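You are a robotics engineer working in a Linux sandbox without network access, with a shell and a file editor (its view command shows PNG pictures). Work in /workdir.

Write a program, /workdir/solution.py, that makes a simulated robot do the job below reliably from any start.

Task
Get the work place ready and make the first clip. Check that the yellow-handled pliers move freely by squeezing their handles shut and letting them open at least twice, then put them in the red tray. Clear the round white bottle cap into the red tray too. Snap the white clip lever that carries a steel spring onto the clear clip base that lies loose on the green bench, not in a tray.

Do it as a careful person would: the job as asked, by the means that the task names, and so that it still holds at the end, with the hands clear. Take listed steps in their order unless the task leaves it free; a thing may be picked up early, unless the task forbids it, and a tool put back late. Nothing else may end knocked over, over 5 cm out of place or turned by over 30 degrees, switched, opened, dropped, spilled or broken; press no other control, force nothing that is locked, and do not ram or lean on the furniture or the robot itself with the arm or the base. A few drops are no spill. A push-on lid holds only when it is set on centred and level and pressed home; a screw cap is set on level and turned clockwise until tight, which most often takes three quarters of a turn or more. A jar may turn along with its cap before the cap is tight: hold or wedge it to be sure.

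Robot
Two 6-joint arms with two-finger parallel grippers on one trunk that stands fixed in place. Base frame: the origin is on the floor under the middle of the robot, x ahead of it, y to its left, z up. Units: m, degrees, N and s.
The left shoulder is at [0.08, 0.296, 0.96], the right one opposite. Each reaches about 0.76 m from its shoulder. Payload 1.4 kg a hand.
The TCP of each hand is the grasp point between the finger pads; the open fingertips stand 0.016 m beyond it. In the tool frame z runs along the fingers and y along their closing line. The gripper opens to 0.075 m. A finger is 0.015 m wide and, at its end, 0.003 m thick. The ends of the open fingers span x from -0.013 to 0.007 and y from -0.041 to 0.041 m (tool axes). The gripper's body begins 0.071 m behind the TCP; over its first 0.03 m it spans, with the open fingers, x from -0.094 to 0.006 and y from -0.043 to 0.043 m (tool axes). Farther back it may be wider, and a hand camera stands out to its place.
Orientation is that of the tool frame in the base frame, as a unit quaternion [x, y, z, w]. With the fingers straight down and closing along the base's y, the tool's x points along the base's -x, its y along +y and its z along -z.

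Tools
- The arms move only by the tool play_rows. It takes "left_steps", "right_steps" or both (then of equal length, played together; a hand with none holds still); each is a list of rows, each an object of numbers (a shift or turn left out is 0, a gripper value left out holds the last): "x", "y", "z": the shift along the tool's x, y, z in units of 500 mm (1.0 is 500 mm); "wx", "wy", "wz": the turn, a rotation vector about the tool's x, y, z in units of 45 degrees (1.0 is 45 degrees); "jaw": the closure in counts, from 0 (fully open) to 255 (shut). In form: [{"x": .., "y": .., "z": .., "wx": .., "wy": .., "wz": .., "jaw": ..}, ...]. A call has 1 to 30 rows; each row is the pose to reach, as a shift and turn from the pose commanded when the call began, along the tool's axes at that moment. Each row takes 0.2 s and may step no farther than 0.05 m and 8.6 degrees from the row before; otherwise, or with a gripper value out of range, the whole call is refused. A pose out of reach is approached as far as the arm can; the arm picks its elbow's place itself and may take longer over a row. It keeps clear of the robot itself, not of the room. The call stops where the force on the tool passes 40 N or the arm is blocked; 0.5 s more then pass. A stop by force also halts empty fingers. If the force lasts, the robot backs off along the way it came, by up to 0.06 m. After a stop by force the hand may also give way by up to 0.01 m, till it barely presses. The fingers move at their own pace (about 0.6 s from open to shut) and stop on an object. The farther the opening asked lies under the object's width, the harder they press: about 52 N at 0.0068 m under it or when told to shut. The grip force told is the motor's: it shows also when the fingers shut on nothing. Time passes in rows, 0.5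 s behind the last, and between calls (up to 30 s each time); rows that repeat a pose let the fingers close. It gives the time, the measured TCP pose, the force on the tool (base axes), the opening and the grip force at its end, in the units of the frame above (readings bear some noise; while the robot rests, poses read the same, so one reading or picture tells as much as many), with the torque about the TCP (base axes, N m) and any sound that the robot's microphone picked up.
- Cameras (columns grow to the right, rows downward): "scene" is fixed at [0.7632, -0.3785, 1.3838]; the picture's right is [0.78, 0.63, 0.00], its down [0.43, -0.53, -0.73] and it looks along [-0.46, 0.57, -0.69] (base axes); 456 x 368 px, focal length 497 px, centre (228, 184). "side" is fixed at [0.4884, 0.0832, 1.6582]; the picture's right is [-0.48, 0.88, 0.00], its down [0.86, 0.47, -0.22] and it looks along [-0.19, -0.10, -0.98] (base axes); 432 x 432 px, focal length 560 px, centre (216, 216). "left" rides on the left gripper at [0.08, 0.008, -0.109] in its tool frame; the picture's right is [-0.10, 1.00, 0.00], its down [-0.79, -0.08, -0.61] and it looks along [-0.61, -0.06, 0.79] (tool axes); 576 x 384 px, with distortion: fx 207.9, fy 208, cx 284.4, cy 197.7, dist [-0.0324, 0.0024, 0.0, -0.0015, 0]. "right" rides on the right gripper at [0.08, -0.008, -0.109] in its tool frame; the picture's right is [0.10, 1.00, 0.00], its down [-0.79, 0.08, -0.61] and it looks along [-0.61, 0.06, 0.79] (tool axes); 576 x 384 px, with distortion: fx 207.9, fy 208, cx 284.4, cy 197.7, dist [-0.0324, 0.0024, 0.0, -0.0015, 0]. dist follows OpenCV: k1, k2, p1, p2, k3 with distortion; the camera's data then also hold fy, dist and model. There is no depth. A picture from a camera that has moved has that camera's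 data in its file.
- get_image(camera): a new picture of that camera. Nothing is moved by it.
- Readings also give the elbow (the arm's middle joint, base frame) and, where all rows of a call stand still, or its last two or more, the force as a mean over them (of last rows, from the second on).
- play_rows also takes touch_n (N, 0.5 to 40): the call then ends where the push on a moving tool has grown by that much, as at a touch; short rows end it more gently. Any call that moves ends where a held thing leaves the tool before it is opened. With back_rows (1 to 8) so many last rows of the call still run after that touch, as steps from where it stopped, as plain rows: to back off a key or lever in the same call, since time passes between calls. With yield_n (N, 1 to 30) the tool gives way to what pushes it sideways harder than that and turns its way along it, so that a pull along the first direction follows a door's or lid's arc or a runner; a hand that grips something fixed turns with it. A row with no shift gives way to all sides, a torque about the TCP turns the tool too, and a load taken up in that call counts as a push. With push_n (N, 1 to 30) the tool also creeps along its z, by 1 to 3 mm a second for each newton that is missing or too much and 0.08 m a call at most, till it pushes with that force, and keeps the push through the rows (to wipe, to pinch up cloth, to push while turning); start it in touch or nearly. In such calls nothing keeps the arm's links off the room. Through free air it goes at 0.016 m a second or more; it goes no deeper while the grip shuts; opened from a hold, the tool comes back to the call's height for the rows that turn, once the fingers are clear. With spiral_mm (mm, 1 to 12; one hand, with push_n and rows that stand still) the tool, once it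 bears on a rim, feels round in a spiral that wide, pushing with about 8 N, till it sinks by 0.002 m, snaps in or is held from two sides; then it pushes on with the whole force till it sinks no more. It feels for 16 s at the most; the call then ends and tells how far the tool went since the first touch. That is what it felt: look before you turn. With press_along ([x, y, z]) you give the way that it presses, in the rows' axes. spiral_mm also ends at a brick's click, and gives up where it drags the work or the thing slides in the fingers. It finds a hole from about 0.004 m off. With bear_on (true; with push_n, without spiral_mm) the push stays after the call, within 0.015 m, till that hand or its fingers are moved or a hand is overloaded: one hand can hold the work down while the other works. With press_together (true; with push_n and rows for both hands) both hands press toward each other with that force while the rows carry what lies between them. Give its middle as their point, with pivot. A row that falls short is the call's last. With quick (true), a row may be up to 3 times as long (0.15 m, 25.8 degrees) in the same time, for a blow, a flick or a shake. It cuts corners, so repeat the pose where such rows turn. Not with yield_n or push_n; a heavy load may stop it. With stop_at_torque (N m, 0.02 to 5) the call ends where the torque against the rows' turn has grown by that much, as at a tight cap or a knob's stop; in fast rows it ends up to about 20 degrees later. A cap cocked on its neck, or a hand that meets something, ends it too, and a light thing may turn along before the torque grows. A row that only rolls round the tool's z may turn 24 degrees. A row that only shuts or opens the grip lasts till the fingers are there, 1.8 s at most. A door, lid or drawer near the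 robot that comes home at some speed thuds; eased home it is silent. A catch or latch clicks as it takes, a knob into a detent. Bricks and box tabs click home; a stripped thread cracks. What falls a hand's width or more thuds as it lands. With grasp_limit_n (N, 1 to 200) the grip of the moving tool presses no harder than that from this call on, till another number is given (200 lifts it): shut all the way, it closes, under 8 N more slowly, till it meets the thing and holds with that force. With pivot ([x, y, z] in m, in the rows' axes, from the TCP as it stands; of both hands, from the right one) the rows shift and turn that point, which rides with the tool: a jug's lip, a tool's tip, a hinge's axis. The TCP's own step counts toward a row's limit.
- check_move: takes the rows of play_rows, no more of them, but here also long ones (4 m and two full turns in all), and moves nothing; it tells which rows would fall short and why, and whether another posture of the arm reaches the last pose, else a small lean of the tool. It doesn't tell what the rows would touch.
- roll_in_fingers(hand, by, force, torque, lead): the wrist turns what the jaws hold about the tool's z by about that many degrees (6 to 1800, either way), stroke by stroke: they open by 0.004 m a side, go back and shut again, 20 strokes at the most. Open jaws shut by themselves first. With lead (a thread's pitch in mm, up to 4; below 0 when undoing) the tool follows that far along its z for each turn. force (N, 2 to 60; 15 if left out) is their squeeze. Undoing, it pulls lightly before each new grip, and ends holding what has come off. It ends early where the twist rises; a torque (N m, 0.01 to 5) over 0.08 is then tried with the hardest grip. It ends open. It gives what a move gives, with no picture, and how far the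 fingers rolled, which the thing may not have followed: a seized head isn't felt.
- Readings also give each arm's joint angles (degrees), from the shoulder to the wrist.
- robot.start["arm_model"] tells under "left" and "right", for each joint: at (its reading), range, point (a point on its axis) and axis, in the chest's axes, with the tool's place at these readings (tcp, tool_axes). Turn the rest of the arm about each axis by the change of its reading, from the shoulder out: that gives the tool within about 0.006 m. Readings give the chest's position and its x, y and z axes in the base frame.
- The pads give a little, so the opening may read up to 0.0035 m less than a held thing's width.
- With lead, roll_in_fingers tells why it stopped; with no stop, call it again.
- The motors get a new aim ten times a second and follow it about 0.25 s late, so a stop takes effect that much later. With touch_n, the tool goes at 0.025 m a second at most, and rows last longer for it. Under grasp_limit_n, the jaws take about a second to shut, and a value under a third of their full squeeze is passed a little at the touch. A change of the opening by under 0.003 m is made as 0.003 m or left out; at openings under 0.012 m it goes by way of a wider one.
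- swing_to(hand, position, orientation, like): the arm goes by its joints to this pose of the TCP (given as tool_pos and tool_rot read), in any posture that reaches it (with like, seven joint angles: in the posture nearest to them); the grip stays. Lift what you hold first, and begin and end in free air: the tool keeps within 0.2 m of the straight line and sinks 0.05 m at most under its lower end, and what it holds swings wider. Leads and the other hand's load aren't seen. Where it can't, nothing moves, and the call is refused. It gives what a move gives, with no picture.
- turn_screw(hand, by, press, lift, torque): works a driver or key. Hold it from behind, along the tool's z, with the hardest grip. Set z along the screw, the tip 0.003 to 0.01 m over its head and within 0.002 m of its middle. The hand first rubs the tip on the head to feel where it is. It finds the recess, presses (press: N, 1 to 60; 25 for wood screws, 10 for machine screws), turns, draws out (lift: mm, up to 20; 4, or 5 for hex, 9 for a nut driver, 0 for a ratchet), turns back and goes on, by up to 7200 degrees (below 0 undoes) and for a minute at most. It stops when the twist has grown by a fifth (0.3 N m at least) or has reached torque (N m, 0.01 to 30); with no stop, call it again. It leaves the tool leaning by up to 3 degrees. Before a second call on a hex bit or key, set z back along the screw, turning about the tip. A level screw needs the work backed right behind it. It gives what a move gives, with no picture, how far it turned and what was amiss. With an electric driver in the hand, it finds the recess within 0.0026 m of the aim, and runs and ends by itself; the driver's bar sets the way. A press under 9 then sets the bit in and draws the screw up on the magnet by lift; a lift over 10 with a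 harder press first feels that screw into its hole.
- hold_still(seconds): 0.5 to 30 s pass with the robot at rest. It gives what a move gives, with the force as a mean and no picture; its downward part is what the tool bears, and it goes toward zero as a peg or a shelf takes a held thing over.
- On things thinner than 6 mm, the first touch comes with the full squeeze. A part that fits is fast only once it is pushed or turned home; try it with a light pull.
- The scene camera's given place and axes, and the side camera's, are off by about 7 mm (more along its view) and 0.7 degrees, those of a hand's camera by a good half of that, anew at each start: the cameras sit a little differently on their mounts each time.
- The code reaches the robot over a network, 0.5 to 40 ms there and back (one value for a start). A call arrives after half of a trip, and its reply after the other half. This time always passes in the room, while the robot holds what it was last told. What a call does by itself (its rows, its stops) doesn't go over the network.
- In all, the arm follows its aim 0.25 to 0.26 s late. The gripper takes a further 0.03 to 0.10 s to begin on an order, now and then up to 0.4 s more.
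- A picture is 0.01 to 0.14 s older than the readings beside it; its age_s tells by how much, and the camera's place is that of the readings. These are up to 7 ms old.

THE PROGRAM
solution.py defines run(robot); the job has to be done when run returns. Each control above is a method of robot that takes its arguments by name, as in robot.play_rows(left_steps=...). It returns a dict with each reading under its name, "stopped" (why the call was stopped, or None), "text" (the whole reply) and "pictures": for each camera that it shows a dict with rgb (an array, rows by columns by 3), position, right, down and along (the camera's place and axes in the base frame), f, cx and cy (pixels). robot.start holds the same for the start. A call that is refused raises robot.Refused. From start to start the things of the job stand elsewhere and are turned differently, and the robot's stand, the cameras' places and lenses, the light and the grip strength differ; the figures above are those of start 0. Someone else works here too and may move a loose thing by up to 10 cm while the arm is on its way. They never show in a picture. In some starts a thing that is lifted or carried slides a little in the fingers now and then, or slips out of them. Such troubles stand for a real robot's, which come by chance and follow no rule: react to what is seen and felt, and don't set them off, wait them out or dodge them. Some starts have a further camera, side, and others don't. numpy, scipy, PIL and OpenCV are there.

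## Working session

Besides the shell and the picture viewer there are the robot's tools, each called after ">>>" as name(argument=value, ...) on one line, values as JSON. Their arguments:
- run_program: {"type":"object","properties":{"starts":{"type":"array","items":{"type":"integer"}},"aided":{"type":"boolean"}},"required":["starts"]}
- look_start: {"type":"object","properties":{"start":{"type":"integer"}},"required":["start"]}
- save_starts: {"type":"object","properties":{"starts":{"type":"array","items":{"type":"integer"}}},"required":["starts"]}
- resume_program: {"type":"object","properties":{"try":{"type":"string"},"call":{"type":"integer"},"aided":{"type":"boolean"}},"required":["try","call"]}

Start 0 reads:
time: 0.0
left_tool_pos: [0.3169, 0.2341, 1.0242]
left_tool_rot: [0.0, 1.0, -0.004, 0.001]
left_ft_force: [-0.3, 0.7, 0.4]
left_torque: [-0.01, 0.05, 0.01]
left_finger_gap: 0.075
left_grip_force: 0.0
left_joint angles: [12.1, 8.5, 0.0, 85.4, 86.0, 89.5, 12.1]
left_elbow: [0.1179, 0.288, 1.2207]
right_tool_pos: [0.2616, -0.0735, 1.0159]
right_tool_rot: [-0.002, 1.0, 0.002, -0.003]
right_ft_force: [0.3, 0.7, -0.7]
right_torque: [0.0, -0.02, 0.0]
right_finger_gap: 0.075
right_grip_force: 0.1
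right_joint angles: [42.5, 14.4, 0.0, 80.1, 85.5, 89.7, 42.4]
right_elbow: [0.123, -0.2421, 1.2159]
chest position: [-0.0001, 0.0001, 0.9598]
chest axes: [[1.0, 0.0, 0.0], [0.0, 1.0, 0.0], [0.0, 0.0, 1.0]]
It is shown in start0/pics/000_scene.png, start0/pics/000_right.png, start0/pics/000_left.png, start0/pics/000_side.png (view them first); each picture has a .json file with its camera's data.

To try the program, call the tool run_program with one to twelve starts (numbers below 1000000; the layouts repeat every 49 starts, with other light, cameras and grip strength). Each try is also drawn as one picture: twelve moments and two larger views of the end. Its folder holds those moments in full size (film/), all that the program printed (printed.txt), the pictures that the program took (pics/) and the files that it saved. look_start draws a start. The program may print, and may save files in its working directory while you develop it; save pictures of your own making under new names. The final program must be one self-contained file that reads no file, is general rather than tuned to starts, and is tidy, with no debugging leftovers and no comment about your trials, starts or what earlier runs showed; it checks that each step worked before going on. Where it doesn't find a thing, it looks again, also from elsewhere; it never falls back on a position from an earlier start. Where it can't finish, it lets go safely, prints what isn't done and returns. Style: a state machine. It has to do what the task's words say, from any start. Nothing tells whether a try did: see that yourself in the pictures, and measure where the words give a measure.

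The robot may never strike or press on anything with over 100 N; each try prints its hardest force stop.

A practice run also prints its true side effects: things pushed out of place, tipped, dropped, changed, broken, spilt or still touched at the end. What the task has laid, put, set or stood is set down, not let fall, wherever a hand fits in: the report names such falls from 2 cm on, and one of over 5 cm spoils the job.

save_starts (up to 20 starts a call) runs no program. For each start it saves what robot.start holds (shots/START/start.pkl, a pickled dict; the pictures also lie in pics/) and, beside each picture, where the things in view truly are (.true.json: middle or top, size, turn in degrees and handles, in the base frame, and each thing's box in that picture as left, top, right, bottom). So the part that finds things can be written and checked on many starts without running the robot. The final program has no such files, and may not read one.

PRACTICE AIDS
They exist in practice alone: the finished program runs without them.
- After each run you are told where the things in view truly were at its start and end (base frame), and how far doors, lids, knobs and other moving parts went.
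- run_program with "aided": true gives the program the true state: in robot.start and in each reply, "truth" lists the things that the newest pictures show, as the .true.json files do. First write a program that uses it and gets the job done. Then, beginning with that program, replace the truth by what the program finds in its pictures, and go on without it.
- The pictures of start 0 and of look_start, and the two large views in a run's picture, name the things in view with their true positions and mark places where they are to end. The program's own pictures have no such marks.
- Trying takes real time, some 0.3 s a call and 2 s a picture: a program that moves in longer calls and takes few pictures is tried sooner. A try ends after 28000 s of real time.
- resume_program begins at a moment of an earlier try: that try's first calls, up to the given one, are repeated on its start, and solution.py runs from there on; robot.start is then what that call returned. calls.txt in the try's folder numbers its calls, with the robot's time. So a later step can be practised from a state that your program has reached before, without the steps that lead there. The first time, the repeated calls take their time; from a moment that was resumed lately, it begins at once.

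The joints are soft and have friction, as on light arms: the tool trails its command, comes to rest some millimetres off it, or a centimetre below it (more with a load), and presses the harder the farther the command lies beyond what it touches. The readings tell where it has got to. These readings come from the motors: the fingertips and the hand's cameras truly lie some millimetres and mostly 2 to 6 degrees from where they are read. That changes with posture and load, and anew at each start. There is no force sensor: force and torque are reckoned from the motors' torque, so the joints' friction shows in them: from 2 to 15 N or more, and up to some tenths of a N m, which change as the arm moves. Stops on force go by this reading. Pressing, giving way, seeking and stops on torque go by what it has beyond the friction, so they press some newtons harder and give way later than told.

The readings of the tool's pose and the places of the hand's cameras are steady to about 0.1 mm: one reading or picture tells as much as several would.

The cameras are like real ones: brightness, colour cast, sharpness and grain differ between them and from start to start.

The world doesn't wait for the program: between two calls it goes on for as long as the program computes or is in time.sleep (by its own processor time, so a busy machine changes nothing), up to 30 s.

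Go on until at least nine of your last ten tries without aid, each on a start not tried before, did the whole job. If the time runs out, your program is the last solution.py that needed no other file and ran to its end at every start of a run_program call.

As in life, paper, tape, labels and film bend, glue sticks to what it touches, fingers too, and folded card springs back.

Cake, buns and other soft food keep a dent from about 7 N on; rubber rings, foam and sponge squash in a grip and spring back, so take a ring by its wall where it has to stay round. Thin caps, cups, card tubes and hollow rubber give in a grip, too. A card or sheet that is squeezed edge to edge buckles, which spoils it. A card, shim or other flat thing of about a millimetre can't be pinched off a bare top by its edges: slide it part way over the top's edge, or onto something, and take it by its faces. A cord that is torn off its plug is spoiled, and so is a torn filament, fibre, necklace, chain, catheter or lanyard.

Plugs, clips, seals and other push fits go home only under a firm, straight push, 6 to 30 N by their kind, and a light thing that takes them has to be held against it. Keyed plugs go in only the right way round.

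```bash
cd /workdir; ls -laR . | head -50; cat start0/pics/*.json; nproc; free -g; python3 -c "import numpy, scipy, cv2, PIL; print(numpy.__version__, scipy.__version__, cv2.__version__, PIL.__version__)"; python3 --version; pip list 2>/dev/null
```

```text
.:
total 16
drwxr-xr-x  4 agent agent 4096 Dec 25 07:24 .
drwxr-xr-x 22 root  root  4096 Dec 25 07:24 ..
drwxr-xr-x  2 agent agent 4096 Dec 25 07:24 pics
drwxr-xr-x  3 agent agent 4096 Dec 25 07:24 start0

./pics:
total 8
drwxr-xr-x 2 agent agent 4096 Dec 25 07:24 .
drwxr-xr-x 4 agent agent 4096 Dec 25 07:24 ..

./start0:
total 12
drwxr-xr-x 3 agent agent 4096 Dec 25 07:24 .
drwxr-xr-x 4 agent agent 4096 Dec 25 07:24 ..
drwxr-xr-x 2 agent agent 4096 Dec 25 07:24 pics

./start0/pics:
total 1184
drwxr-xr-x 2 agent agent   4096 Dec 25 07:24 .
drwxr-xr-x 3 agent agent   4096 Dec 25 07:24 ..
-rw-r--r-- 1 agent agent    276 Jan  1  1970 000_left.json
-rw-r--r-- 1 agent agent 315344 Jan  1  1970 000_left.png
-rw-r--r-- 1 agent agent    274 Jan  1  1970 000_right.json
-rw-r--r-- 1 agent agent 342367 Jan  1  1970 000_right.png
-rw-r--r-- 1 agent agent    198 Jan  1  1970 000_scene.json
-rw-r--r-- 1 agent agent 291790 Jan  1  1970 000_scene.png
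-rw-r--r-- 1 agent agent    197 Jan  1  1970 000_side.json
-rw-r--r-- 1 agent agent 231672 Jan  1  1970 000_side.png
{"position": [0.2376, 0.2441, 1.1328], "right": [0.0957, 0.9954, -0.0078], "down": [0.7855, -0.0707, 0.6148], "along": [0.6114, -0.0649, -0.7887], "f": 207.9, "cx": 284.4, "cy": 197.7, "fy": 208.0, "dist": [-0.0324, 0.0024, 0.0, -0.0015, 0], "model": "radial", "age_s": 0.108}{"position": [0.1827, -0.0819, 1.1255], "right": [-0.1013, 0.9949, 0.0038], "down": [0.7889, 0.078, 0.6096], "along": [0.6062, 0.0648, -0.7927], "f": 207.9, "cx": 284.4, "cy": 197.7, "fy": 208.0, "dist": [-0.0324, 0.0024, 0.0, -0.0015, 0], "model": "radial", "age_s": 0.093}{"position": [0.7632, -0.3785, 1.3838], "right": [0.7768, 0.6298, 0.0], "down": [0.4317, -0.5325, -0.7281], "along": [-0.4585, 0.5656, -0.6855], "f": 496.9, "cx": 228.0, "cy": 184.0, "age_s": 0.098}{"position": [0.4884, 0.0832, 1.6582], "right": [-0.4764, 0.8792, 0.0], "down": [0.8582, 0.465, -0.2174], "along": [-0.1912, -0.1036, -0.9761], "f": 560.2, "cx": 216.0, "cy": 216.0, "age_s": 0.108}2
               total        used        free      shared  buff/cache   available
Mem:               3           0           3           0           0           3
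Swap:              0           0           0
2.3.5 1.16.1 4.12.0 12.3.0
Python 3.13.15
```

View /workdir/start0/pics/000_scene.png

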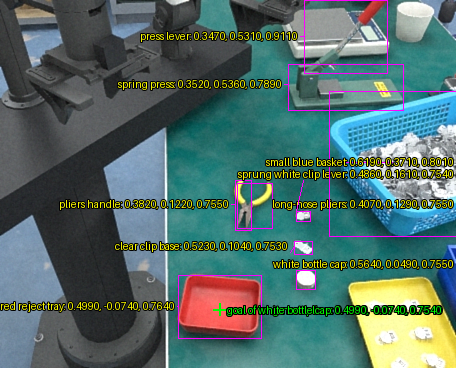

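View /workdir/start0/pics/000_side.png

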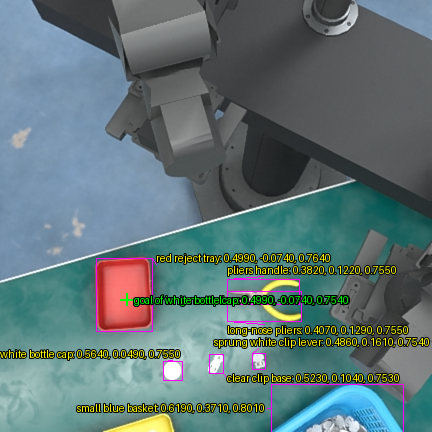

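View /workdir/start0/pics/000_left.png

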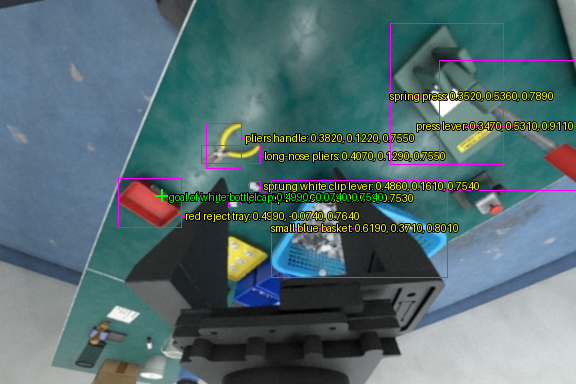

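View /workdir/start0/pics/000_right.png

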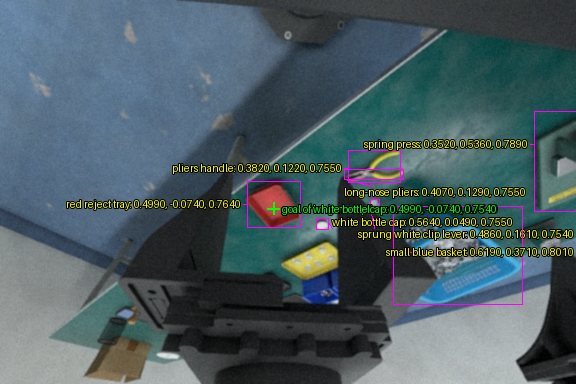

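>>> save_starts(starts=[0,1,2,3,4,5,6,7,8,9,10,11,12,13,14,15,16,17,18,19])

```text
shots/0: start.pkl, pics/000_scene.true.json, pics/000_right.true.json, pics/000_left.true.json, pics/000_side.true.json
shots/1: start.pkl, pics/000_scene.true.json, pics/000_right.true.json, pics/000_left.true.json, pics/000_side.true.json
shots/2: start.pkl, pics/000_scene.true.json, pics/000_right.true.json, pics/000_left.true.json, pics/000_side.true.json
shots/3: start.pkl, pics/000_scene.true.json, pics/000_right.true.json, pics/000_left.true.json, pics/000_side.true.json
shots/4: start.pkl, pics/000_scene.true.json, pics/000_right.true.json, pics/000_left.true.json, pics/000_side.true.json
shots/5: start.pkl, pics/000_scene.true.json, pics/000_right.true.json, pics/000_left.true.json, pics/000_side.true.json
shots/6: start.pkl, pics/000_scene.true.json, pics/000_right.true.json, pics/000_left.true.json, pics/000_side.true.json
shots/7: start.pkl, pics/000_scene.true.json, pics/000_right.true.json, pics/000_left.true.json, pics/000_side.true.json
shots/8: start.pkl, pics/000_scene.true.json, pics/000_right.true.json, pics/000_left.true.json, pics/000_side.true.json
shots/9: start.pkl, pics/000_scene.true.json, pics/000_right.true.json, pics/000_left.true.json, pics/000_side.true.json
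shots/10: start.pkl, pics/000_scene.true.json, pics/000_right.true.json, pics/000_left.true.json, pics/000_side.true.json
shots/11: start.pkl, pics/000_scene.true.json, pics/000_right.true.json, pics/000_left.true.json, pics/000_side.true.json
shots/12: start.pkl, pics/000_scene.true.json, pics/000_right.true.json, pics/000_left.true.json, pics/000_side.true.json
shots/13: start.pkl, pics/000_scene.true.json, pics/000_right.true.json, pics/000_left.true.json, pics/000_side.true.json
shots/14: start.pkl, pics/000_scene.true.json, pics/000_right.true.json, pics/000_left.true.json, pics/000_side.true.json
shots/15: start.pkl, pics/000_scene.true.json, pics/000_right.true.json, pics/000_left.true.json, pics/000_side.true.json
shots/16: start.pkl, pics/000_scene.true.json, pics/000_right.true.json, pics/000_left.true.json, pics/000_side.true.json
shots/17: start.pkl, pics/000_scene.true.json, pics/000_right.true.json, pics/000_left.true.json, pics/000_side.true.json
shots/18: start.pkl, pics/000_scene.true.json, pics/000_right.true.json, pics/000_left.true.json, pics/000_side.true.json
shots/19: start.pkl, pics/000_scene.true.json, pics/000_right.true.json, pics/000_left.true.json, pics/000_side.true.json
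```

```bash
cd /workdir; ls -R shots/0; cat shots/0/pics/000_scene.true.json; echo; cat shots/0/pics/000_left.true.json; python3 -c "
import pickle
s=pickle.load(open('shots/0/start.pkl','rb'))
for k,v in s.items():
    if k=='pictures':
        for c,p in v.items(): print(c,{a:(b.shape if a=='rgb' else b) for a,b in p.items()})
    else: print(k,':',v)
"
```

```text
shots/0:
pics
start.pkl

shots/0/pics:
000_left.json
000_left.png
000_left.true.json
000_right.json
000_right.png
000_right.true.json
000_scene.json
000_scene.png
000_scene.true.json
000_side.json
000_side.png
000_side.true.json
{"time_s": 0.0, "things": [{"name": "pliers handle", "centre": [0.382, 0.122, 0.755], "handles": [[0.36, 0.137, 0.755]], "moves": "turns", "axis": [0.0, 0.0, -1.0], "pivot": [0.402, 0.11, 0.755], "now": -0.0, "shut_open": [0.0, 18.0], "box": [235, 180, 251, 230]}, {"name": "long-nose pliers", "centre": [0.407, 0.129, 0.755], "size": [0.12, 0.047, 0.01], "yaw": 118.0, "tilt": 0, "foot_top_z": [0.75, 0.76], "box": [237, 183, 272, 228]}, {"name": "reject tray", "top": [0.499, -0.074, 0.754], "size": [0.096, 0.071], "yaw": -147.0}, {"name": "white bottle cap", "centre": [0.564, 0.049, 0.755], "size": [0.029, 0.028, 0.011], "yaw": 147.0, "tilt": 0, "foot_top_z": [0.75, 0.761], "box": [296, 270, 315, 289]}, {"name": "clear clip base", "centre": [0.523, 0.104, 0.753], "size": [0.031, 0.014, 0.007], "yaw": 178.0, "tilt": 0, "foot_top_z": [0.75, 0.757], "box": [294, 241, 312, 254]}, {"name": "press lever", "centre": [0.347, 0.531, 0.911], "handles": [[0.381, 0.564, 0.976]], "moves": "turns", "axis": [-0.71, 0.71, 0.0], "pivot": [0.29, 0.474, 0.812], "now": -0.0, "shut_open": [0.0, 42.0], "box": [304, 0, 387, 73]}, {"name": "sprung white clip lever", "centre": [0.486, 0.161, 0.754], "size":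 [0.022, 0.018, 0.002], "yaw": -135.0, "tilt": 13, "foot_top_z": [0.75, 0.757], "box": [296, 211, 310, 221]}, {"name": "red reject tray", "centre": [0.499, -0.074, 0.764], "size": [0.11, 0.085, 0.028], "yaw": -147.0, "tilt": 0, "foot_top_z": [0.75, 0.778], "box": [178, 275, 261, 338]}, {"name": "spring press", "centre": [0.352, 0.536, 0.789], "size": [0.09, 0.245, 0.078], "yaw": 135.0, "tilt": 0, "foot_top_z": [0.75, 0.828], "box": [288, 64, 403, 110]}, {"name": "small blue basket", "centre": [0.619, 0.371, 0.801], "size": [0.25, 0.33, 0.102], "yaw": 151.0, "tilt": 0, "foot_top_z": [0.75, 0.851], "box": [329, 91, 456, 236]}]}
{"time_s": 0.0, "things": [{"name": "pliers handle", "centre": [0.382, 0.122, 0.755], "handles": [[0.36, 0.137, 0.755]], "moves": "turns", "axis": [0.0, 0.0, -1.0], "pivot": [0.402, 0.11, 0.755], "now": -0.0, "shut_open": [0.0, 18.0], "box": [206, 123, 241, 168]}, {"name": "long-nose pliers", "centre": [0.407, 0.129, 0.755], "size": [0.12, 0.047, 0.01], "yaw": 118.0, "tilt": 0, "foot_top_z": [0.75, 0.76], "box": [201, 145, 260, 163]}, {"name": "reject tray", "top": [0.499, -0.074, 0.754], "size": [0.096, 0.071], "yaw": -147.0}, {"name": "white bottle cap", "centre": [0.564, 0.049, 0.755], "size": [0.029, 0.028, 0.011], "yaw": 147.0, "tilt": 0, "foot_top_z": [0.75, 0.761]}, {"name": "clear clip base", "centre": [0.523, 0.104, 0.753], "size": [0.031, 0.014, 0.007], "yaw": 178.0, "tilt": 0, "foot_top_z": [0.75, 0.757], "box": [228, 195, 237, 207]}, {"name": "press lever", "centre": [0.347, 0.531, 0.911], "handles": [[0.381, 0.564, 0.976]], "moves": "turns", "axis": [-0.71, 0.71, 0.0], "pivot": [0.29, 0.474, 0.812], "now": -0.0, "shut_open": [0.0, 42.0], "box": [439, 60, 586, 190]}, {"name": "sprung white clip lever", "centre": [0.486, 0.161, 0.754], "size":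 [0.022, 0.018, 0.002], "yaw": -135.0, "tilt": 13, "foot_top_z": [0.75, 0.757], "box": [249, 181, 260, 191]}, {"name": "red reject tray", "centre": [0.499, -0.074, 0.764], "size": [0.11, 0.085, 0.028], "yaw": -147.0, "tilt": 0, "foot_top_z": [0.75, 0.778], "box": [118, 178, 181, 227]}, {"name": "spring press", "centre": [0.352, 0.536, 0.789], "size": [0.09, 0.245, 0.078], "yaw": 135.0, "tilt": 0, "foot_top_z": [0.75, 0.828], "box": [390, 23, 503, 164]}, {"name": "small blue basket", "centre": [0.619, 0.371, 0.801], "size": [0.25, 0.33, 0.102], "yaw": 151.0, "tilt": 0, "foot_top_z": [0.75, 0.851], "box": [271, 180, 447, 277]}]}stopped : None
text : time: 0.0
left_tool_pos: [0.3169, 0.2341, 1.0242]
left_tool_rot: [0.0, 1.0, -0.004, 0.001]
left_ft_force: [-0.3, 0.7, 0.4]
left_torque: [-0.01, 0.05, 0.01]
left_finger_gap: 0.075
left_grip_force: 0.0
left_joint angles: [12.1, 8.5, 0.0, 85.4, 86.0, 89.5, 12.1]
left_elbow: [0.1179, 0.288, 1.2207]
right_tool_pos: [0.2616, -0.0735, 1.0159]
right_tool_rot: [-0.002, 1.0, 0.002, -0.003]
right_ft_force: [0.3, 0.7, -0.7]
right_torque: [0.0, -0.02, 0.0]
right_finger_gap: 0.075
right_grip_force: 0.1
right_joint angles: [42.5, 14.4, 0.0, 80.1, 85.5, 89.7, 42.4]
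right_elbow: [0.123, -0.2421, 1.2159]
chest position: [-0.0001, 0.0001, 0.9598]
chest axes: [[1.0, 0.0, 0.0], [0.0, 1.0, 0.0], [0.0, 0.0, 1.0]]
time : 0.0
left_tool_pos : [0.3169, 0.2341, 1.0242]
left_tool_rot : [0.0, 1.0, -0.004, 0.001]
left_ft_force : [-0.3, 0.7, 0.4]
left_torque : [-0.01, 0.05, 0.01]
left_finger_gap : 0.075
left_grip_force : 0.0
left_joint angles : [12.1, 8.5, 0.0, 85.4, 86.0, 89.5, 12.1]
left_elbow : [0.1179, 0.288, 1.2207]
right_tool_pos : [0.2616, -0.0735, 1.0159]
right_tool_rot : [-0.002, 1.0, 0.002, -0.003]
right_ft_force : [0.3, 0.7, -0.7]
right_torque : [0.0, -0.02, 0.0]
right_finger_gap : 0.075
right_grip_force : 0.1
right_joint angles : [42.5, 14.4, 0.0, 80.1, 85.5, 89.7, 42.4]
right_elbow : [0.123, -0.2421, 1.2159]
chest position : [-0.0001, 0.0001, 0.9598]
chest axes : [[1.0, 0.0, 0.0], [0.0, 1.0, 0.0], [0.0, 0.0, 1.0]]
scene {'position': array([ 0.7632, -0.3785,  1.3838]), 'right': array([0.7768, 0.6298, 0.    ]), 'down': array([ 0.4317, -0.5325, -0.7281]), 'along': array([-0.4585,  0.5656, -0.6855]), 'f': 496.9, 'cx': 228.0, 'cy': 184.0, 'age_s': 0.098, 'rgb': (368, 456, 3)}
right {'position': array([ 0.1827, -0.0819,  1.1255]), 'right': array([-0.1013,  0.9949,  0.0038]), 'down': array([0.7889, 0.078 , 0.6096]), 'along': array([ 0.6062,  0.0648, -0.7927]), 'f': 207.9, 'cx': 284.4, 'cy': 197.7, 'fy': 208.0, 'dist': array([-0.0324,  0.0024,  0.    , -0.0015,  0.    ]), 'model': 'radial', 'age_s': 0.093, 'rgb': (384, 576, 3)}
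left {'position': array([0.2376, 0.2441, 1.1328]), 'right': array([ 0.0957,  0.9954, -0.0078]), 'down': array([ 0.7855, -0.0707,  0.6148]), 'along': array([ 0.6114, -0.0649, -0.7887]), 'f': 207.9, 'cx': 284.4, 'cy': 197.7, 'fy': 208.0, 'dist': array([-0.0324,  0.0024,  0.    , -0.0015,  0.    ]), 'model': 'radial', 'age_s': 0.108, 'rgb': (384, 576, 3)}
side {'position': array([0.4884, 0.0832, 1.6582]), 'right': array([-0.4764,  0.8792,  0.    ]), 'down': array([ 0.8582,  0.465 , -0.2174]), 'along': array([-0.1912, -0.1036, -0.9761]), 'f': 560.2, 'cx': 216.0, 'cy': 216.0, 'age_s': 0.108, 'rgb': (432, 432, 3)}
arm_model : {'left': {'at': [12.11, 8.46, 0.0, 85.38, 85.97, 89.54, 12.14], 'range': [[-148.0, 173.0], [-88.0, 118.0], [0.0, 0.0], [2.0, 175.0], [-88.0, 88.0], [2.0, 178.0], [-118.0, 118.0]], 'point': [[0.06, 0.3, -0.0409], [0.0795, 0.2958, 0.0], [0.0795, 0.2958, 0.0], [0.1175, 0.2876, 0.2611], [0.3605, 0.2355, 0.3046], [0.3993, 0.2272, 0.2307], [0.3608, 0.2352, 0.1953]], 'axis': [[0.0, 0.0, -1.0], [0.2098, 0.9778, 0.0], [0.0, 0.0, 0.0], [0.2098, 0.9778, 0.0], [0.2098, 0.9778, 0.0], [0.9777, -0.2098, 0.0034], [-0.0016, 0.0086, 1.0]], 'slides': [False, False, False, False, False, False, False], 'tcp': [0.317, 0.234, 0.0642], 'tool_axes': [[-1.0, -0.0006, -0.0016], [-0.0006, 1.0, -0.0086], [0.0016, -0.0086, -1.0]]}, 'right': {'at': [42.53, 14.44, 0.0, 80.14, 85.51, 89.71, 42.37], 'range': [[-148.0, 173.0], [-88.0, 118.0], [0.0, 0.0], [2.0, 175.0], [-88.0, 88.0], [2.0, 178.0], [-118.0, 118.0]], 'point': [[0.06, -0.3, -0.0409], [0.0747, -0.2865, 0.0], [0.0747, -0.2865, 0.0], [0.1232, -0.242, 0.2557], [0.3067, -0.0736, 0.2959], [0.3358, -0.047, 0.2218], [0.3065, -0.0736, 0.1866]], 'axis': [[0.0, 0.0, 1.0], [-0.676, 0.7369, 0.0], [0.0, 0.0, 0.0], [-0.676, 0.7369, 0.0], [-0.676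, 0.7369, 0.0], [-0.7369, -0.676, 0.0016], [-0.0046, 0.0026, -1.0]], 'slides': [False, False, False, False, False, False, False], 'tcp': [0.2619, -0.0734, 0.0558], 'tool_axes': [[-1.0, -0.0028, 0.0046], [-0.0028, 1.0, 0.0026], [-0.0046, 0.0026, -1.0]]}}
```

>>> save_starts(starts=[20,21,22,23,24,25,26,27,28,29,30,31,32,33,34,35,36,37,38,39])

```text
shots/20: start.pkl, pics/000_scene.true.json, pics/000_right.true.json, pics/000_left.true.json, pics/000_side.true.json
shots/21: start.pkl, pics/000_scene.true.json, pics/000_right.true.json, pics/000_left.true.json, pics/000_side.true.json
shots/22: start.pkl, pics/000_scene.true.json, pics/000_right.true.json, pics/000_left.true.json, pics/000_side.true.json
shots/23: start.pkl, pics/000_scene.true.json, pics/000_right.true.json, pics/000_left.true.json, pics/000_side.true.json
shots/24: start.pkl, pics/000_scene.true.json, pics/000_right.true.json, pics/000_left.true.json, pics/000_side.true.json
shots/25: start.pkl, pics/000_scene.true.json, pics/000_right.true.json, pics/000_left.true.json, pics/000_side.true.json
shots/26: start.pkl, pics/000_scene.true.json, pics/000_right.true.json, pics/000_left.true.json, pics/000_side.true.json
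shots/27: start.pkl, pics/000_scene.true.json, pics/000_right.true.json, pics/000_left.true.json, pics/000_side.true.json
shots/28: start.pkl, pics/000_scene.true.json, pics/000_right.true.json, pics/000_left.true.json, pics/000_side.true.json
shots/29: start.pkl, pics/000_scene.true.json, pics/000_right.true.json, pics/000_left.true.json, pics/000_side.true.json
shots/30: start.pkl, pics/000_scene.true.json, pics/000_right.true.json, pics/000_left.true.json, pics/000_side.true.json
shots/31: start.pkl, pics/000_scene.true.json, pics/000_right.true.json, pics/000_left.true.json, pics/000_side.true.json
shots/32: start.pkl, pics/000_scene.true.json, pics/000_right.true.json, pics/000_left.true.json, pics/000_side.true.json
shots/33: start.pkl, pics/000_scene.true.json, pics/000_right.true.json, pics/000_left.true.json, pics/000_side.true.json
shots/34: start.pkl, pics/000_scene.true.json, pics/000_right.true.json, pics/000_left.true.json, pics/000_side.true.json
shots/35: start.pkl, pics/000_scene.true.json, pics/000_right.true.json, pics/000_left.true.json, pics/000_side.true.json
shots/36: start.pkl, pics/000_scene.true.json, pics/000_right.true.json, pics/000_left.true.json, pics/000_side.true.json
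shots/37: start.pkl, pics/000_scene.true.json, pics/000_right.true.json, pics/000_left.true.json, pics/000_side.true.json
shots/38: start.pkl, pics/000_scene.true.json, pics/000_right.true.json, pics/000_left.true.json, pics/000_side.true.json
shots/39: start.pkl, pics/000_scene.true.json, pics/000_right.true.json, pics/000_left.true.json, pics/000_side.true.json
```

>>> save_starts(starts=[40,41,42,43,44,45,46,47,48])

```text
shots/40: start.pkl, pics/000_scene.true.json, pics/000_right.true.json, pics/000_left.true.json, pics/000_side.true.json
shots/41: start.pkl, pics/000_scene.true.json, pics/000_right.true.json, pics/000_left.true.json, pics/000_side.true.json
shots/42: start.pkl, pics/000_scene.true.json, pics/000_right.true.json, pics/000_left.true.json, pics/000_side.true.json
shots/43: start.pkl, pics/000_scene.true.json, pics/000_right.true.json, pics/000_left.true.json, pics/000_side.true.json
shots/44: start.pkl, pics/000_scene.true.json, pics/000_right.true.json, pics/000_left.true.json, pics/000_side.true.json
shots/45: start.pkl, pics/000_scene.true.json, pics/000_right.true.json, pics/000_left.true.json, pics/000_side.true.json
shots/46: start.pkl, pics/000_scene.true.json, pics/000_right.true.json, pics/000_left.true.json, pics/000_side.true.json
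shots/47: start.pkl, pics/000_scene.true.json, pics/000_right.true.json, pics/000_left.true.json, pics/000_side.true.json
shots/48: start.pkl, pics/000_scene.true.json, pics/000_right.true.json, pics/000_left.true.json, pics/000_side.true.json
```

```bash
cd /workdir; mkdir -p dev; cat > dev/summ.py <<'E'
import pickle, json, numpy as np, glob
for i in range(49):
    s=pickle.load(open(f'shots/{i}/start.pkl','rb'))
    T={}
    for f in glob.glob(f'shots/{i}/pics/*.true.json'):
        for t in json.load(open(f))['things']: T.setdefault(t['name'],t)
    def g(n):
        t=T.get(n)
        if not t: return n+':None'
        return '(%.3f %.3f %.3f|%4d t%d)'%(*t['centre'],t.get('yaw',0),t.get('tilt',0))
    print(i,'pl',g('long-nose pliers'),'cap',g('white bottle cap'),'base',g('clear clip base'),'lev',g('sprung white clip lever'),'tray',g('red reject tray'),'bask',g('small blue basket'), list(s['pictures']).count('side'))
    extra=set(T)-{'pliers handle','long-nose pliers','reject tray','white bottle cap','clear clip base','press lever','sprung white clip lever','red reject tray','spring press','small blue basket'}
    if extra: print('   ',extra)
for i in range(49):
    s=pickle.load(open(f'shots/{i}/start.pkl','rb'))
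    T={}
    for f in glob.glob(f'shots/{i}/pics/*.true.json'):
        for t in json.load(open(f))['things']: T.setdefault(t['name'],t)
    print(i,[T[n]['size'] for n in ['long-nose pliers','white bottle cap','clear clip base','sprung white clip lever','red reject tray']],T['pliers handle']['shut_open'], s['pictures']['scene']['position'], s['pictures']['scene']['f'],s['pictures']['scene']['rgb'].shape,s['pictures']['left']['f'], s['left_tool_pos'],s['right_tool_pos'])
E
python3 dev/summ.py
```

```text
0 pl (0.407 0.129 0.755| 118 t0) cap (0.564 0.049 0.755| 147 t0) base (0.523 0.104 0.753| 178 t0) lev (0.486 0.161 0.754|-135 t13) tray (0.499 -0.074 0.764|-147 t0) bask (0.619 0.371 0.801| 151 t0) 1
1 pl (0.332 0.173 0.755|-125 t0) cap (0.588 -0.065 0.755| -30 t0) base (0.544 0.105 0.753|-119 t0) lev (0.451 0.197 0.754|-135 t13) tray (0.455 -0.076 0.764|-132 t0) bask (0.583 0.407 0.801| 151 t0) 1
    {'clip thumb lever'}
2 pl (0.401 0.023 0.755|   0 t0) cap (0.607 -0.081 0.755|-144 t0) base (0.474 -0.031 0.753| 133 t0) lev (0.451 0.126 0.754|-135 t13) tray (0.457 -0.128 0.764| 126 t0) bask (0.583 0.336 0.801| 151 t0) 1
    {'finished spring clip', 'clip thumb lever'}
3 pl (0.325 0.157 0.755|-109 t0) cap (0.576 -0.099 0.755| -50 t0) base (0.419 0.057 0.753| 157 t0) lev (0.416 0.161 0.754|-135 t13) tray (0.491 -0.026 0.764|-140 t0) bask (0.548 0.371 0.801| 151 t0) 1
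    {'finished spring clip', 'clip thumb lever'}
4 pl (0.404 0.058 0.755| 172 t0) cap (0.540 0.039 0.755| -61 t0) base (0.642 0.005 0.753|  54 t0) lev (0.486 0.161 0.754|-135 t13) tray (0.507 -0.107 0.764| -14 t0) bask (0.619 0.371 0.801| 151 t0) 1
    {'clip thumb lever'}
5 pl (0.404 -0.078 0.755| -71 t0) cap (0.644 -0.080 0.755|-136 t0) base (0.385 0.147 0.753|  89 t0) lev (0.451 0.126 0.754|-135 t13) tray (0.595 -0.167 0.764|  57 t0) bask (0.583 0.336 0.801| 151 t0) 1
    {'yellow parts tray', 'clip thumb lever'}
6 pl (0.425 -0.026 0.755|-130 t0) cap (0.596 -0.091 0.755| -43 t0) base (0.511 0.016 0.753|  58 t0) lev (0.416 0.090 0.754|-135 t13) tray (0.564 -0.206 0.764| 151 t0) bask (0.548 0.301 0.801| 151 t0) 1
    {'yellow parts tray', 'clip thumb lever'}
7 pl (0.359 0.015 0.755| -40 t0) cap (0.590 0.049 0.755| -42 t0) base (0.471 0.084 0.753|-139 t0) lev (0.486 0.161 0.754|-135 t13) tray (0.532 -0.086 0.764|  78 t0) bask (0.619 0.371 0.801| 151 t0) 1
    {'clip thumb lever'}
8 pl (0.383 0.054 0.755|-159 t0) cap (0.566 -0.066 0.755| -48 t0) base (0.546 0.038 0.753| 155 t0) lev (0.416 0.161 0.754|-135 t13) tray (0.499 -0.189 0.764|  70 t0) bask small blue basket:None 1
    {'yellow parts tray', 'finished spring clip', 'clip thumb lever'}
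9 pl (0.411 -0.012 0.755|  85 t0) cap (0.641 -0.088 0.755|  46 t0) base (0.502 0.037 0.753|-132 t0) lev (0.451 0.126 0.754|-135 t13) tray (0.515 -0.115 0.764| -48 t0) bask (0.583 0.336 0.801| 151 t0) 1
    {'clip thumb lever'}
10 pl (0.364 0.077 0.755| 152 t0) cap (0.616 -0.063 0.755|-118 t0) base (0.492 0.011 0.753| -35 t0) lev (0.451 0.126 0.754|-135 t13) tray (0.481 -0.088 0.764| -48 t0) bask (0.583 0.336 0.801| 151 t0) 1
    {'clip thumb lever'}
11 pl (0.340 -0.071 0.755|  15 t0) cap (0.562 -0.114 0.755|  66 t0) base (0.385 0.020 0.753|-179 t0) lev (0.451 0.055 0.754|-135 t13) tray (0.453 -0.167 0.764|-141 t0) bask (0.583 0.265 0.801| 151 t0) 1
    {'yellow parts tray', 'clip thumb lever'}
12 pl (0.375 -0.001 0.755| -31 t0) cap (0.559 -0.177 0.755| 159 t0) base (0.444 0.022 0.753| 159 t0) lev (0.416 0.090 0.754|-135 t13) tray (0.510 -0.087 0.764|-106 t0) bask (0.548 0.301 0.801| 151 t0) 1
    {'piece counter', 'counter key', 'white weighing cup', 'clip thumb lever', 'counter reset knob', 'parts scale'}
13 pl (0.436 0.023 0.755| -61 t0) cap (0.575 0.036 0.755|   6 t0) base (0.557 0.103 0.753|  79 t0) lev (0.522 0.126 0.754|-135 t13) tray (0.513 -0.103 0.764|-127 t0) bask (0.654 0.336 0.801| 151 t0) 1
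14 pl (0.461 0.116 0.755| 115 t0) cap (0.550 -0.108 0.755| -66 t0) base (0.557 -0.007 0.753| 156 t0) lev (0.608 0.170 0.754|-180 t13) tray (0.432 -0.061 0.764|  20 t0) bask small blue basket:None 1
    {'yellow parts tray', 'finished spring clip', 'clip thumb lever'}
15 pl (0.371 0.019 0.755| -61 t0) cap (0.609 -0.135 0.755|  54 t0) base (0.529 -0.067 0.753|-179 t0) lev (0.416 0.090 0.754|-135 t13) tray (0.420 -0.154 0.764| -95 t0) bask (0.548 0.301 0.801| 151 t0) 1
    {'piece counter', 'scale tare key', 'counter key', 'clip thumb lever', 'counter reset knob', 'parts scale'}
16 pl (0.476 -0.009 0.755| 139 t0) cap (0.542 -0.084 0.755| -39 t0) base (0.601 0.067 0.753| -73 t0) lev (0.522 0.126 0.754|-135 t13) tray red reject tray:None bask small blue basket:None 1
17 pl (0.333 -0.028 0.755| 173 t0) cap (0.585 -0.105 0.755|-146 t0) base (0.386 0.065 0.753|  39 t0) lev (0.416 0.090 0.754|-135 t13) tray (0.439 -0.124 0.764| -75 t0) bask (0.548 0.301 0.801| 151 t0) 1
    {'yellow parts tray', 'finished spring clip', 'clip thumb lever'}
18 pl (0.389 0.035 0.755| 100 t0) cap (0.558 0.001 0.755|-121 t0) base (0.406 0.192 0.753| -63 t0) lev (0.416 0.161 0.754|-135 t13) tray (0.505 -0.150 0.764|-109 t0) bask (0.548 0.371 0.801| 151 t0) 1
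    {'yellow parts tray', 'clip thumb lever'}
19 pl (0.407 0.082 0.755|  14 t0) cap (0.628 0.003 0.755| -43 t0) base (0.584 0.050 0.753|  17 t0) lev (0.486 0.161 0.754|-135 t13) tray (0.596 -0.086 0.764| 123 t0) bask small blue basket:None 1
20 pl (0.305 0.068 0.755| -63 t0) cap (0.480 0.066 0.755|-168 t0) base (0.399 0.138 0.753|  64 t0) lev (0.416 0.161 0.754|-135 t13) tray (0.503 -0.116 0.764|  52 t0) bask (0.548 0.371 0.801| 151 t0) 1
    {'yellow parts tray', 'clip thumb lever'}
21 pl (0.346 -0.030 0.755| 147 t0) cap (0.561 -0.015 0.755| 148 t0) base (0.491 -0.067 0.753|-180 t0) lev (0.451 0.126 0.754|-135 t13) tray (0.506 -0.204 0.764| -47 t0) bask (0.583 0.336 0.801| 151 t0) 1
    {'clip thumb lever'}
22 pl (0.463 -0.049 0.755|   5 t0) cap (0.554 0.051 0.755| -88 t0) base (0.455 0.087 0.753| 145 t0) lev (0.486 0.161 0.754|-135 t13) tray (0.615 -0.139 0.764| -35 t0) bask (0.619 0.371 0.801| 151 t0) 1
    {'clip thumb lever'}
23 pl (0.502 -0.091 0.755| -51 t0) cap (0.570 -0.050 0.755|  35 t0) base (0.385 0.105 0.753|  21 t0) lev (0.451 0.126 0.754|-135 t13) tray (0.581 -0.188 0.764|  40 t0) bask (0.583 0.336 0.801| 151 t0) 1
    {'yellow parts tray', 'finished spring clip', 'clip thumb lever'}
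24 pl (0.414 -0.026 0.755|-132 t0) cap (0.470 0.081 0.755|-114 t0) base (0.441 0.165 0.753|-165 t0) lev (0.486 0.161 0.754|-135 t13) tray (0.547 -0.134 0.764| 138 t0) bask (0.619 0.371 0.801| 151 t0) 1
    {'finished spring clip', 'clip thumb lever'}
25 pl (0.426 0.075 0.755|-178 t0) cap (0.585 0.000 0.755|  99 t0) base (0.547 0.037 0.753|-169 t0) lev (0.451 0.197 0.754|-135 t13) tray (0.520 -0.095 0.764|  34 t0) bask (0.583 0.407 0.801| 151 t0) 1
    {'yellow parts tray', 'clip thumb lever'}
26 pl (0.392 -0.100 0.755| -89 t0) cap (0.635 -0.136 0.755| -22 t0) base (0.508 -0.046 0.753| -37 t0) lev (0.451 0.055 0.754|-135 t13) tray (0.506 -0.208 0.764| -63 t0) bask (0.583 0.265 0.801| 151 t0) 1
    {'yellow parts tray', 'clip thumb lever'}
27 pl (0.374 -0.035 0.755| -24 t0) cap (0.484 -0.092 0.755|  94 t0) base (0.397 0.134 0.753|-136 t0) lev (0.451 0.126 0.754|-135 t13) tray (0.617 -0.106 0.764|-134 t0) bask (0.583 0.336 0.801| 151 t0) 1
    {'yellow parts tray', 'clip thumb lever'}
28 pl (0.426 -0.059 0.755|   2 t0) cap (0.569 0.002 0.755|-132 t0) base (0.426 0.148 0.753|-158 t0) lev (0.451 0.126 0.754|-135 t13) tray (0.609 -0.114 0.764| -33 t0) bask (0.583 0.336 0.801| 151 t0) 1
    {'yellow parts tray', 'finished spring clip', 'clip thumb lever'}
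29 pl (0.432 -0.073 0.755| 153 t0) cap (0.552 -0.054 0.755|-132 t0) base (0.512 0.033 0.753| -72 t0) lev (0.451 0.126 0.754|-135 t13) tray (0.600 -0.161 0.764| -36 t0) bask (0.583 0.336 0.801| 151 t0) 1
    {'yellow parts tray', 'clip thumb lever'}
30 pl (0.368 -0.052 0.755|  34 t0) cap (0.646 -0.080 0.755|  75 t0) base (0.435 0.160 0.753| 143 t0) lev (0.451 0.126 0.754|-135 t13) tray (0.524 -0.197 0.764| 100 t0) bask (0.583 0.336 0.801| 151 t0) 1
    {'clip thumb lever'}
31 pl (0.427 0.035 0.755| 159 t0) cap (0.680 -0.037 0.755|-179 t0) base (0.519 0.153 0.753| 174 t0) lev (0.486 0.161 0.754|-135 t13) tray (0.555 -0.108 0.764| -23 t0) bask (0.619 0.371 0.801| 151 t0) 1
    {'clip thumb lever'}
32 pl (0.465 -0.116 0.755|   8 t0) cap (0.605 -0.040 0.755|  55 t0) base (0.451 0.044 0.753|  40 t0) lev (0.486 0.090 0.754|-135 t13) tray (0.590 -0.183 0.764| -34 t0) bask (0.619 0.301 0.801| 151 t0) 1
    {'finished spring clip', 'clip thumb lever'}
33 pl (0.463 0.032 0.755|  16 t0) cap (0.626 -0.121 0.755| -33 t0) base (0.396 0.147 0.753| -86 t0) lev (0.451 0.126 0.754|-135 t13) tray (0.547 -0.062 0.764| 132 t0) bask (0.583 0.336 0.801| 151 t0) 1
    {'clip thumb lever'}
34 pl (0.400 0.006 0.755|  73 t0) cap (0.489 -0.038 0.755|-120 t0) base (0.536 0.043 0.753|-139 t0) lev (0.522 0.126 0.754|-135 t13) tray (0.583 -0.144 0.764| -36 t0) bask (0.654 0.336 0.801| 151 t0) 1
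35 pl (0.437 0.045 0.755|-138 t0) cap (0.588 0.033 0.755| -97 t0) base (0.389 0.202 0.753| 111 t0) lev (0.451 0.197 0.754|-135 t13) tray (0.462 -0.081 0.764|-114 t0) bask (0.583 0.407 0.801| 151 t0) 1
    {'yellow parts tray', 'clip thumb lever'}
36 pl (0.339 0.058 0.755| 124 t0) cap (0.523 0.037 0.755| -77 t0) base (0.447 0.071 0.753| -65 t0) lev (0.416 0.161 0.754|-135 t13) tray (0.414 -0.112 0.764| -35 t0) bask (0.548 0.371 0.801| 151 t0) 1
    {'yellow parts tray', 'clip thumb lever'}
37 pl (0.414 -0.053 0.755|  41 t0) cap (0.636 -0.059 0.755|  38 t0) base (0.464 0.027 0.753| 139 t0) lev (0.486 0.090 0.754|-135 t13) tray (0.532 -0.178 0.764| 178 t0) bask (0.619 0.301 0.801| 151 t0) 1
    {'clip thumb lever'}
38 pl (0.294 0.021 0.755| -32 t0) cap (0.416 0.030 0.755|  31 t0) base (0.509 0.022 0.753|  90 t0) lev (0.416 0.161 0.754|-135 t13) tray (0.466 -0.110 0.764| 104 t0) bask (0.548 0.371 0.801| 151 t0) 1
    {'yellow parts tray', 'clip thumb lever'}
39 pl (0.446 -0.049 0.755|  50 t0) cap (0.551 0.042 0.755|  91 t0) base (0.434 0.116 0.753| -70 t0) lev (0.486 0.090 0.754|-135 t13) tray (0.581 -0.219 0.764|-173 t0) bask (0.619 0.301 0.801| 151 t0) 1
    {'clip thumb lever'}
40 pl (0.402 -0.100 0.755|-149 t0) cap (0.442 -0.177 0.755| -32 t0) base (0.473 -0.033 0.753|  31 t0) lev (0.451 0.055 0.754|-135 t13) tray (0.593 -0.204 0.764|-118 t0) bask (0.583 0.265 0.801| 151 t0) 1
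    {'finished spring clip', 'clip thumb lever'}
41 pl (0.395 0.056 0.755|-152 t0) cap (0.564 -0.056 0.755|-160 t0) base (0.481 0.010 0.753| -48 t0) lev (0.451 0.126 0.754|-135 t13) tray (0.470 -0.134 0.764|  48 t0) bask small blue basket:None 1
42 pl (0.353 0.117 0.755|-122 t0) cap (0.413 0.069 0.755|-150 t0) base (0.502 0.008 0.753|-148 t0) lev (0.416 0.161 0.754|-135 t13) tray (0.406 -0.076 0.764|-152 t0) bask (0.548 0.371 0.801| 151 t0) 1
    {'clip thumb lever'}
43 pl (0.436 -0.072 0.755| -85 t0) cap (0.596 -0.100 0.755| 107 t0) base (0.485 0.017 0.753|  34 t0) lev (0.451 0.055 0.754|-135 t13) tray (0.573 -0.262 0.764| 109 t0) bask (0.583 0.265 0.801| 151 t0) 1
    {'clip thumb lever'}
44 pl (0.350 0.089 0.755| -87 t0) cap (0.526 0.095 0.755| 147 t0) base (0.560 0.021 0.753|-114 t0) lev (0.558 0.120 0.754|-180 t13) tray (0.409 -0.148 0.764| -21 t0) bask small blue basket:None 1
    {'yellow parts tray', 'clip thumb lever'}
45 pl (0.352 -0.013 0.755|-123 t0) cap (0.671 -0.091 0.755|-135 t0) base (0.500 0.085 0.753| 104 t0) lev (0.451 0.126 0.754|-135 t13) tray (0.571 -0.153 0.764| 132 t0) bask (0.583 0.336 0.801| 151 t0) 1
    {'finished spring clip', 'clip thumb lever'}
46 pl (0.381 -0.016 0.755|-112 t0) cap (0.630 -0.071 0.755| -98 t0) base (0.390 0.135 0.753|-151 t0) lev (0.451 0.126 0.754|-135 t13) tray (0.476 -0.165 0.764|  61 t0) bask (0.583 0.336 0.801| 151 t0) 1
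    {'clip thumb lever'}
47 pl (0.349 0.032 0.755|-109 t0) cap (0.489 0.003 0.755|  67 t0) base (0.514 0.087 0.753|-179 t0) lev (0.451 0.126 0.754|-135 t13) tray (0.535 -0.095 0.764|  82 t0) bask (0.583 0.336 0.801| 151 t0) 1
    {'yellow parts tray', 'finished spring clip', 'clip thumb lever'}
48 pl (0.356 -0.018 0.755|-144 t0) cap (0.560 -0.103 0.755|-138 t0) base (0.504 -0.005 0.753|  34 t0) lev (0.416 0.090 0.754|-135 t13) tray (0.508 -0.219 0.764| 122 t0) bask (0.548 0.301 0.801| 151 t0) 1
    {'clip thumb lever'}
0 [[0.12, 0.047, 0.01], [0.029, 0.028, 0.011], [0.031, 0.014, 0.007], [0.022, 0.018, 0.002], [0.11, 0.085, 0.028]] [0.0, 18.0] [ 0.7632 -0.3785  1.3838] 496.9 (368, 456, 3) 207.9 [0.3169, 0.2341, 1.0242] [0.2616, -0.0735, 1.0159]
1 [[0.12, 0.047, 0.01], [0.029, 0.028, 0.011], [0.031, 0.014, 0.007], [0.022, 0.018, 0.002], [0.11, 0.085, 0.028]] [0.0, 18.0] [1.2805 0.347  1.4739] 505.5 (368, 456, 3) 207.9 [0.3175, 0.2336, 1.0244] [0.256, -0.0919, 1.0202]
2 [[0.12, 0.047, 0.01], [0.029, 0.028, 0.011], [0.031, 0.014, 0.007], [0.022, 0.018, 0.002], [0.11, 0.085, 0.028]] [0.0, 18.0] [ 0.9753 -0.2029  1.3524] 457.4 (368, 456, 3) 207.9 [0.2984, 0.151, 1.0194] [0.2952, -0.1552, 0.9697]
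3 [[0.12, 0.047, 0.01], [0.029, 0.028, 0.011], [0.031, 0.014, 0.007], [0.022, 0.018, 0.002], [0.11, 0.085, 0.028]] [0.0, 18.0] [ 0.9953 -0.1476  1.308 ] 450.1 (368, 456, 3) 207.9 [0.2865, 0.1739, 1.0221] [0.2579, -0.0905, 1.0027]
4 [[0.12, 0.047, 0.01], [0.029, 0.028, 0.011], [0.031, 0.014, 0.007], [0.022, 0.018, 0.002], [0.11, 0.085, 0.028]] [0.0, 18.0] [ 0.8024 -0.198   1.5476] 477.1 (368, 456, 3) 207.9 [0.307, 0.128, 0.9701] [0.2581, -0.0917, 1.0243]
5 [[0.12, 0.047, 0.01], [0.029, 0.028, 0.011], [0.031, 0.014, 0.007], [0.022, 0.018, 0.002], [0.11, 0.085, 0.028]] [0.0, 18.0] [0.8781 0.0146 1.5627] 444.8 (368, 456, 3) 207.9 [0.3228, 0.0901, 0.9701] [0.3041, -0.1355, 0.9694]
6 [[0.12, 0.047, 0.01], [0.029, 0.028, 0.011], [0.031, 0.014, 0.007], [0.022, 0.018, 0.002], [0.11, 0.085, 0.028]] [0.0, 18.0] [ 0.9235 -0.3704  1.4119] 419.8 (368, 456, 3) 207.9 [0.3181, 0.0977, 0.9697] [0.2871, -0.1707, 0.9946]
7 [[0.12, 0.047, 0.01], [0.029, 0.028, 0.011], [0.031, 0.014, 0.007], [0.022, 0.018, 0.002], [0.11, 0.085, 0.028]] [0.0, 18.0] [1.0332 0.0195 1.2946] 477.2 (368, 456, 3) 207.9 [0.3072, 0.1299, 0.9696] [0.3016, -0.1412, 0.9697]
8 [[0.12, 0.047, 0.01], [0.029, 0.028, 0.011], [0.031, 0.014, 0.007], [0.022, 0.018, 0.002], [0.11, 0.085, 0.028]] [0.0, 18.0] [1.0111 0.1059 1.3119] 493.3 (368, 456, 3) 207.9 [0.2571, 0.0877, 1.0092] [0.3139, -0.1105, 0.9698]
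9 [[0.12, 0.047, 0.01], [0.029, 0.028, 0.011], [0.031, 0.014, 0.007], [0.022, 0.018, 0.002], [0.11, 0.085, 0.028]] [0.0, 18.0] [1.3404 0.0775 1.51  ] 505.5 (368, 456, 3) 207.9 [0.3073, 0.1313, 0.9707] [0.2997, -0.1475, 0.9966]
10 [[0.12, 0.047, 0.01], [0.029, 0.028, 0.011], [0.031, 0.014, 0.007], [0.022, 0.018, 0.002], [0.11, 0.085, 0.028]] [0.0, 18.0] [ 0.7049 -0.4953  1.4488] 505.5 (368, 456, 3) 207.9 [0.2995, 0.1429, 0.9696] [0.2567, -0.0944, 1.0038]
11 [[0.12, 0.047, 0.01], [0.029, 0.028, 0.011], [0.031, 0.014, 0.007], [0.022, 0.018, 0.002], [0.11, 0.085, 0.028]] [0.0, 18.0] [0.9171 0.1425 1.3713] 476.0 (368, 456, 3) 207.9 [0.2699, 0.0457, 0.97] [0.3435, -0.1937, 0.9698]
12 [[0.12, 0.047, 0.01], [0.029, 0.028, 0.011], [0.031, 0.014, 0.007], [0.022, 0.018, 0.002], [0.11, 0.085, 0.028]] [0.0, 18.0] [1.0495 0.3293 1.4301] 384.0 (368, 456, 3) 207.9 [0.3418, 0.4989, 0.9683] [0.2851, -0.1723, 1.0135]
13 [[0.12, 0.047, 0.01], [0.029, 0.028, 0.011], [0.031, 0.014, 0.007], [0.022, 0.018, 0.002], [0.11, 0.085, 0.028]] [0.0, 18.0] [0.953  0.0477 1.383 ] 480.7 (368, 456, 3) 207.9 [0.2952, 0.1565, 0.9935] [0.3183, -0.0997, 0.9702]
14 [[0.12, 0.047, 0.01], [0.029, 0.028, 0.011], [0.031, 0.014, 0.007], [0.022, 0.018, 0.002], [0.11, 0.085, 0.028]] [0.0, 18.0] [0.8031 0.5027 1.3406] 458.8 (368, 456, 3) 207.9 [0.3336, 0.2093, 0.9696] [0.3189, -0.0959, 0.9697]
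15 [[0.12, 0.047, 0.01], [0.029, 0.028, 0.011], [0.031, 0.014, 0.007], [0.022, 0.018, 0.002], [0.11, 0.085, 0.028]] [0.0, 18.0] [ 0.8707 -0.2122  1.555 ] 437.3 (368, 456, 3) 207.9 [0.2736, 0.4453, 1.0103] [0.3301, -0.2146, 0.9949]Traceback (most recent call last):
  File "/workdir/dev/summ.py", line 19, in <module>
    print(i,[T[n]['size'] for n in ['long-nose pliers','white bottle cap','clear clip base','sprung white clip lever','red reject tray']],T['pliers handle']['shut_open'], s['pictures']['scene']['position'], s['pictures']['scene']['f'],s['pictures']['scene']['rgb'].shape,s['pictures']['left']['f'], s['left_tool_pos'],s['right_tool_pos'])
             ~^^^
KeyError: 'red reject tray'
```

```bash
cd /workdir; cat > dev/mont.py <<'E'
import pickle, numpy as np, cv2,sys
cam=sys.argv[1]; ids=[int(a) for a in sys.argv[3:]]
ims=[]
for i in ids:
    s=pickle.load(open(f'shots/{i}/start.pkl','rb'))
    im=s['pictures'][cam]['rgb'].copy()
    im=cv2.copyMakeBorder(im,0,max(0,440-im.shape[0]),0,max(0,500-im.shape[1]),0)[:440,:500] if cam in('scene','side') else im
    cv2.putText(im,str(i),(5,20),0,0.7,(255,255,0),2)
    ims.append(im)
rows=[np.hstack(ims[k:k+4]) for k in range(0,len(ims),4)]
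cv2.imwrite(sys.argv[2],np.vstack(rows)[...,::-1])
E
python3 dev/mont.py scene dev/m1.png 0 1 2 3 4 5 6 7 8 9 10 11
```

```text
(no output)
```

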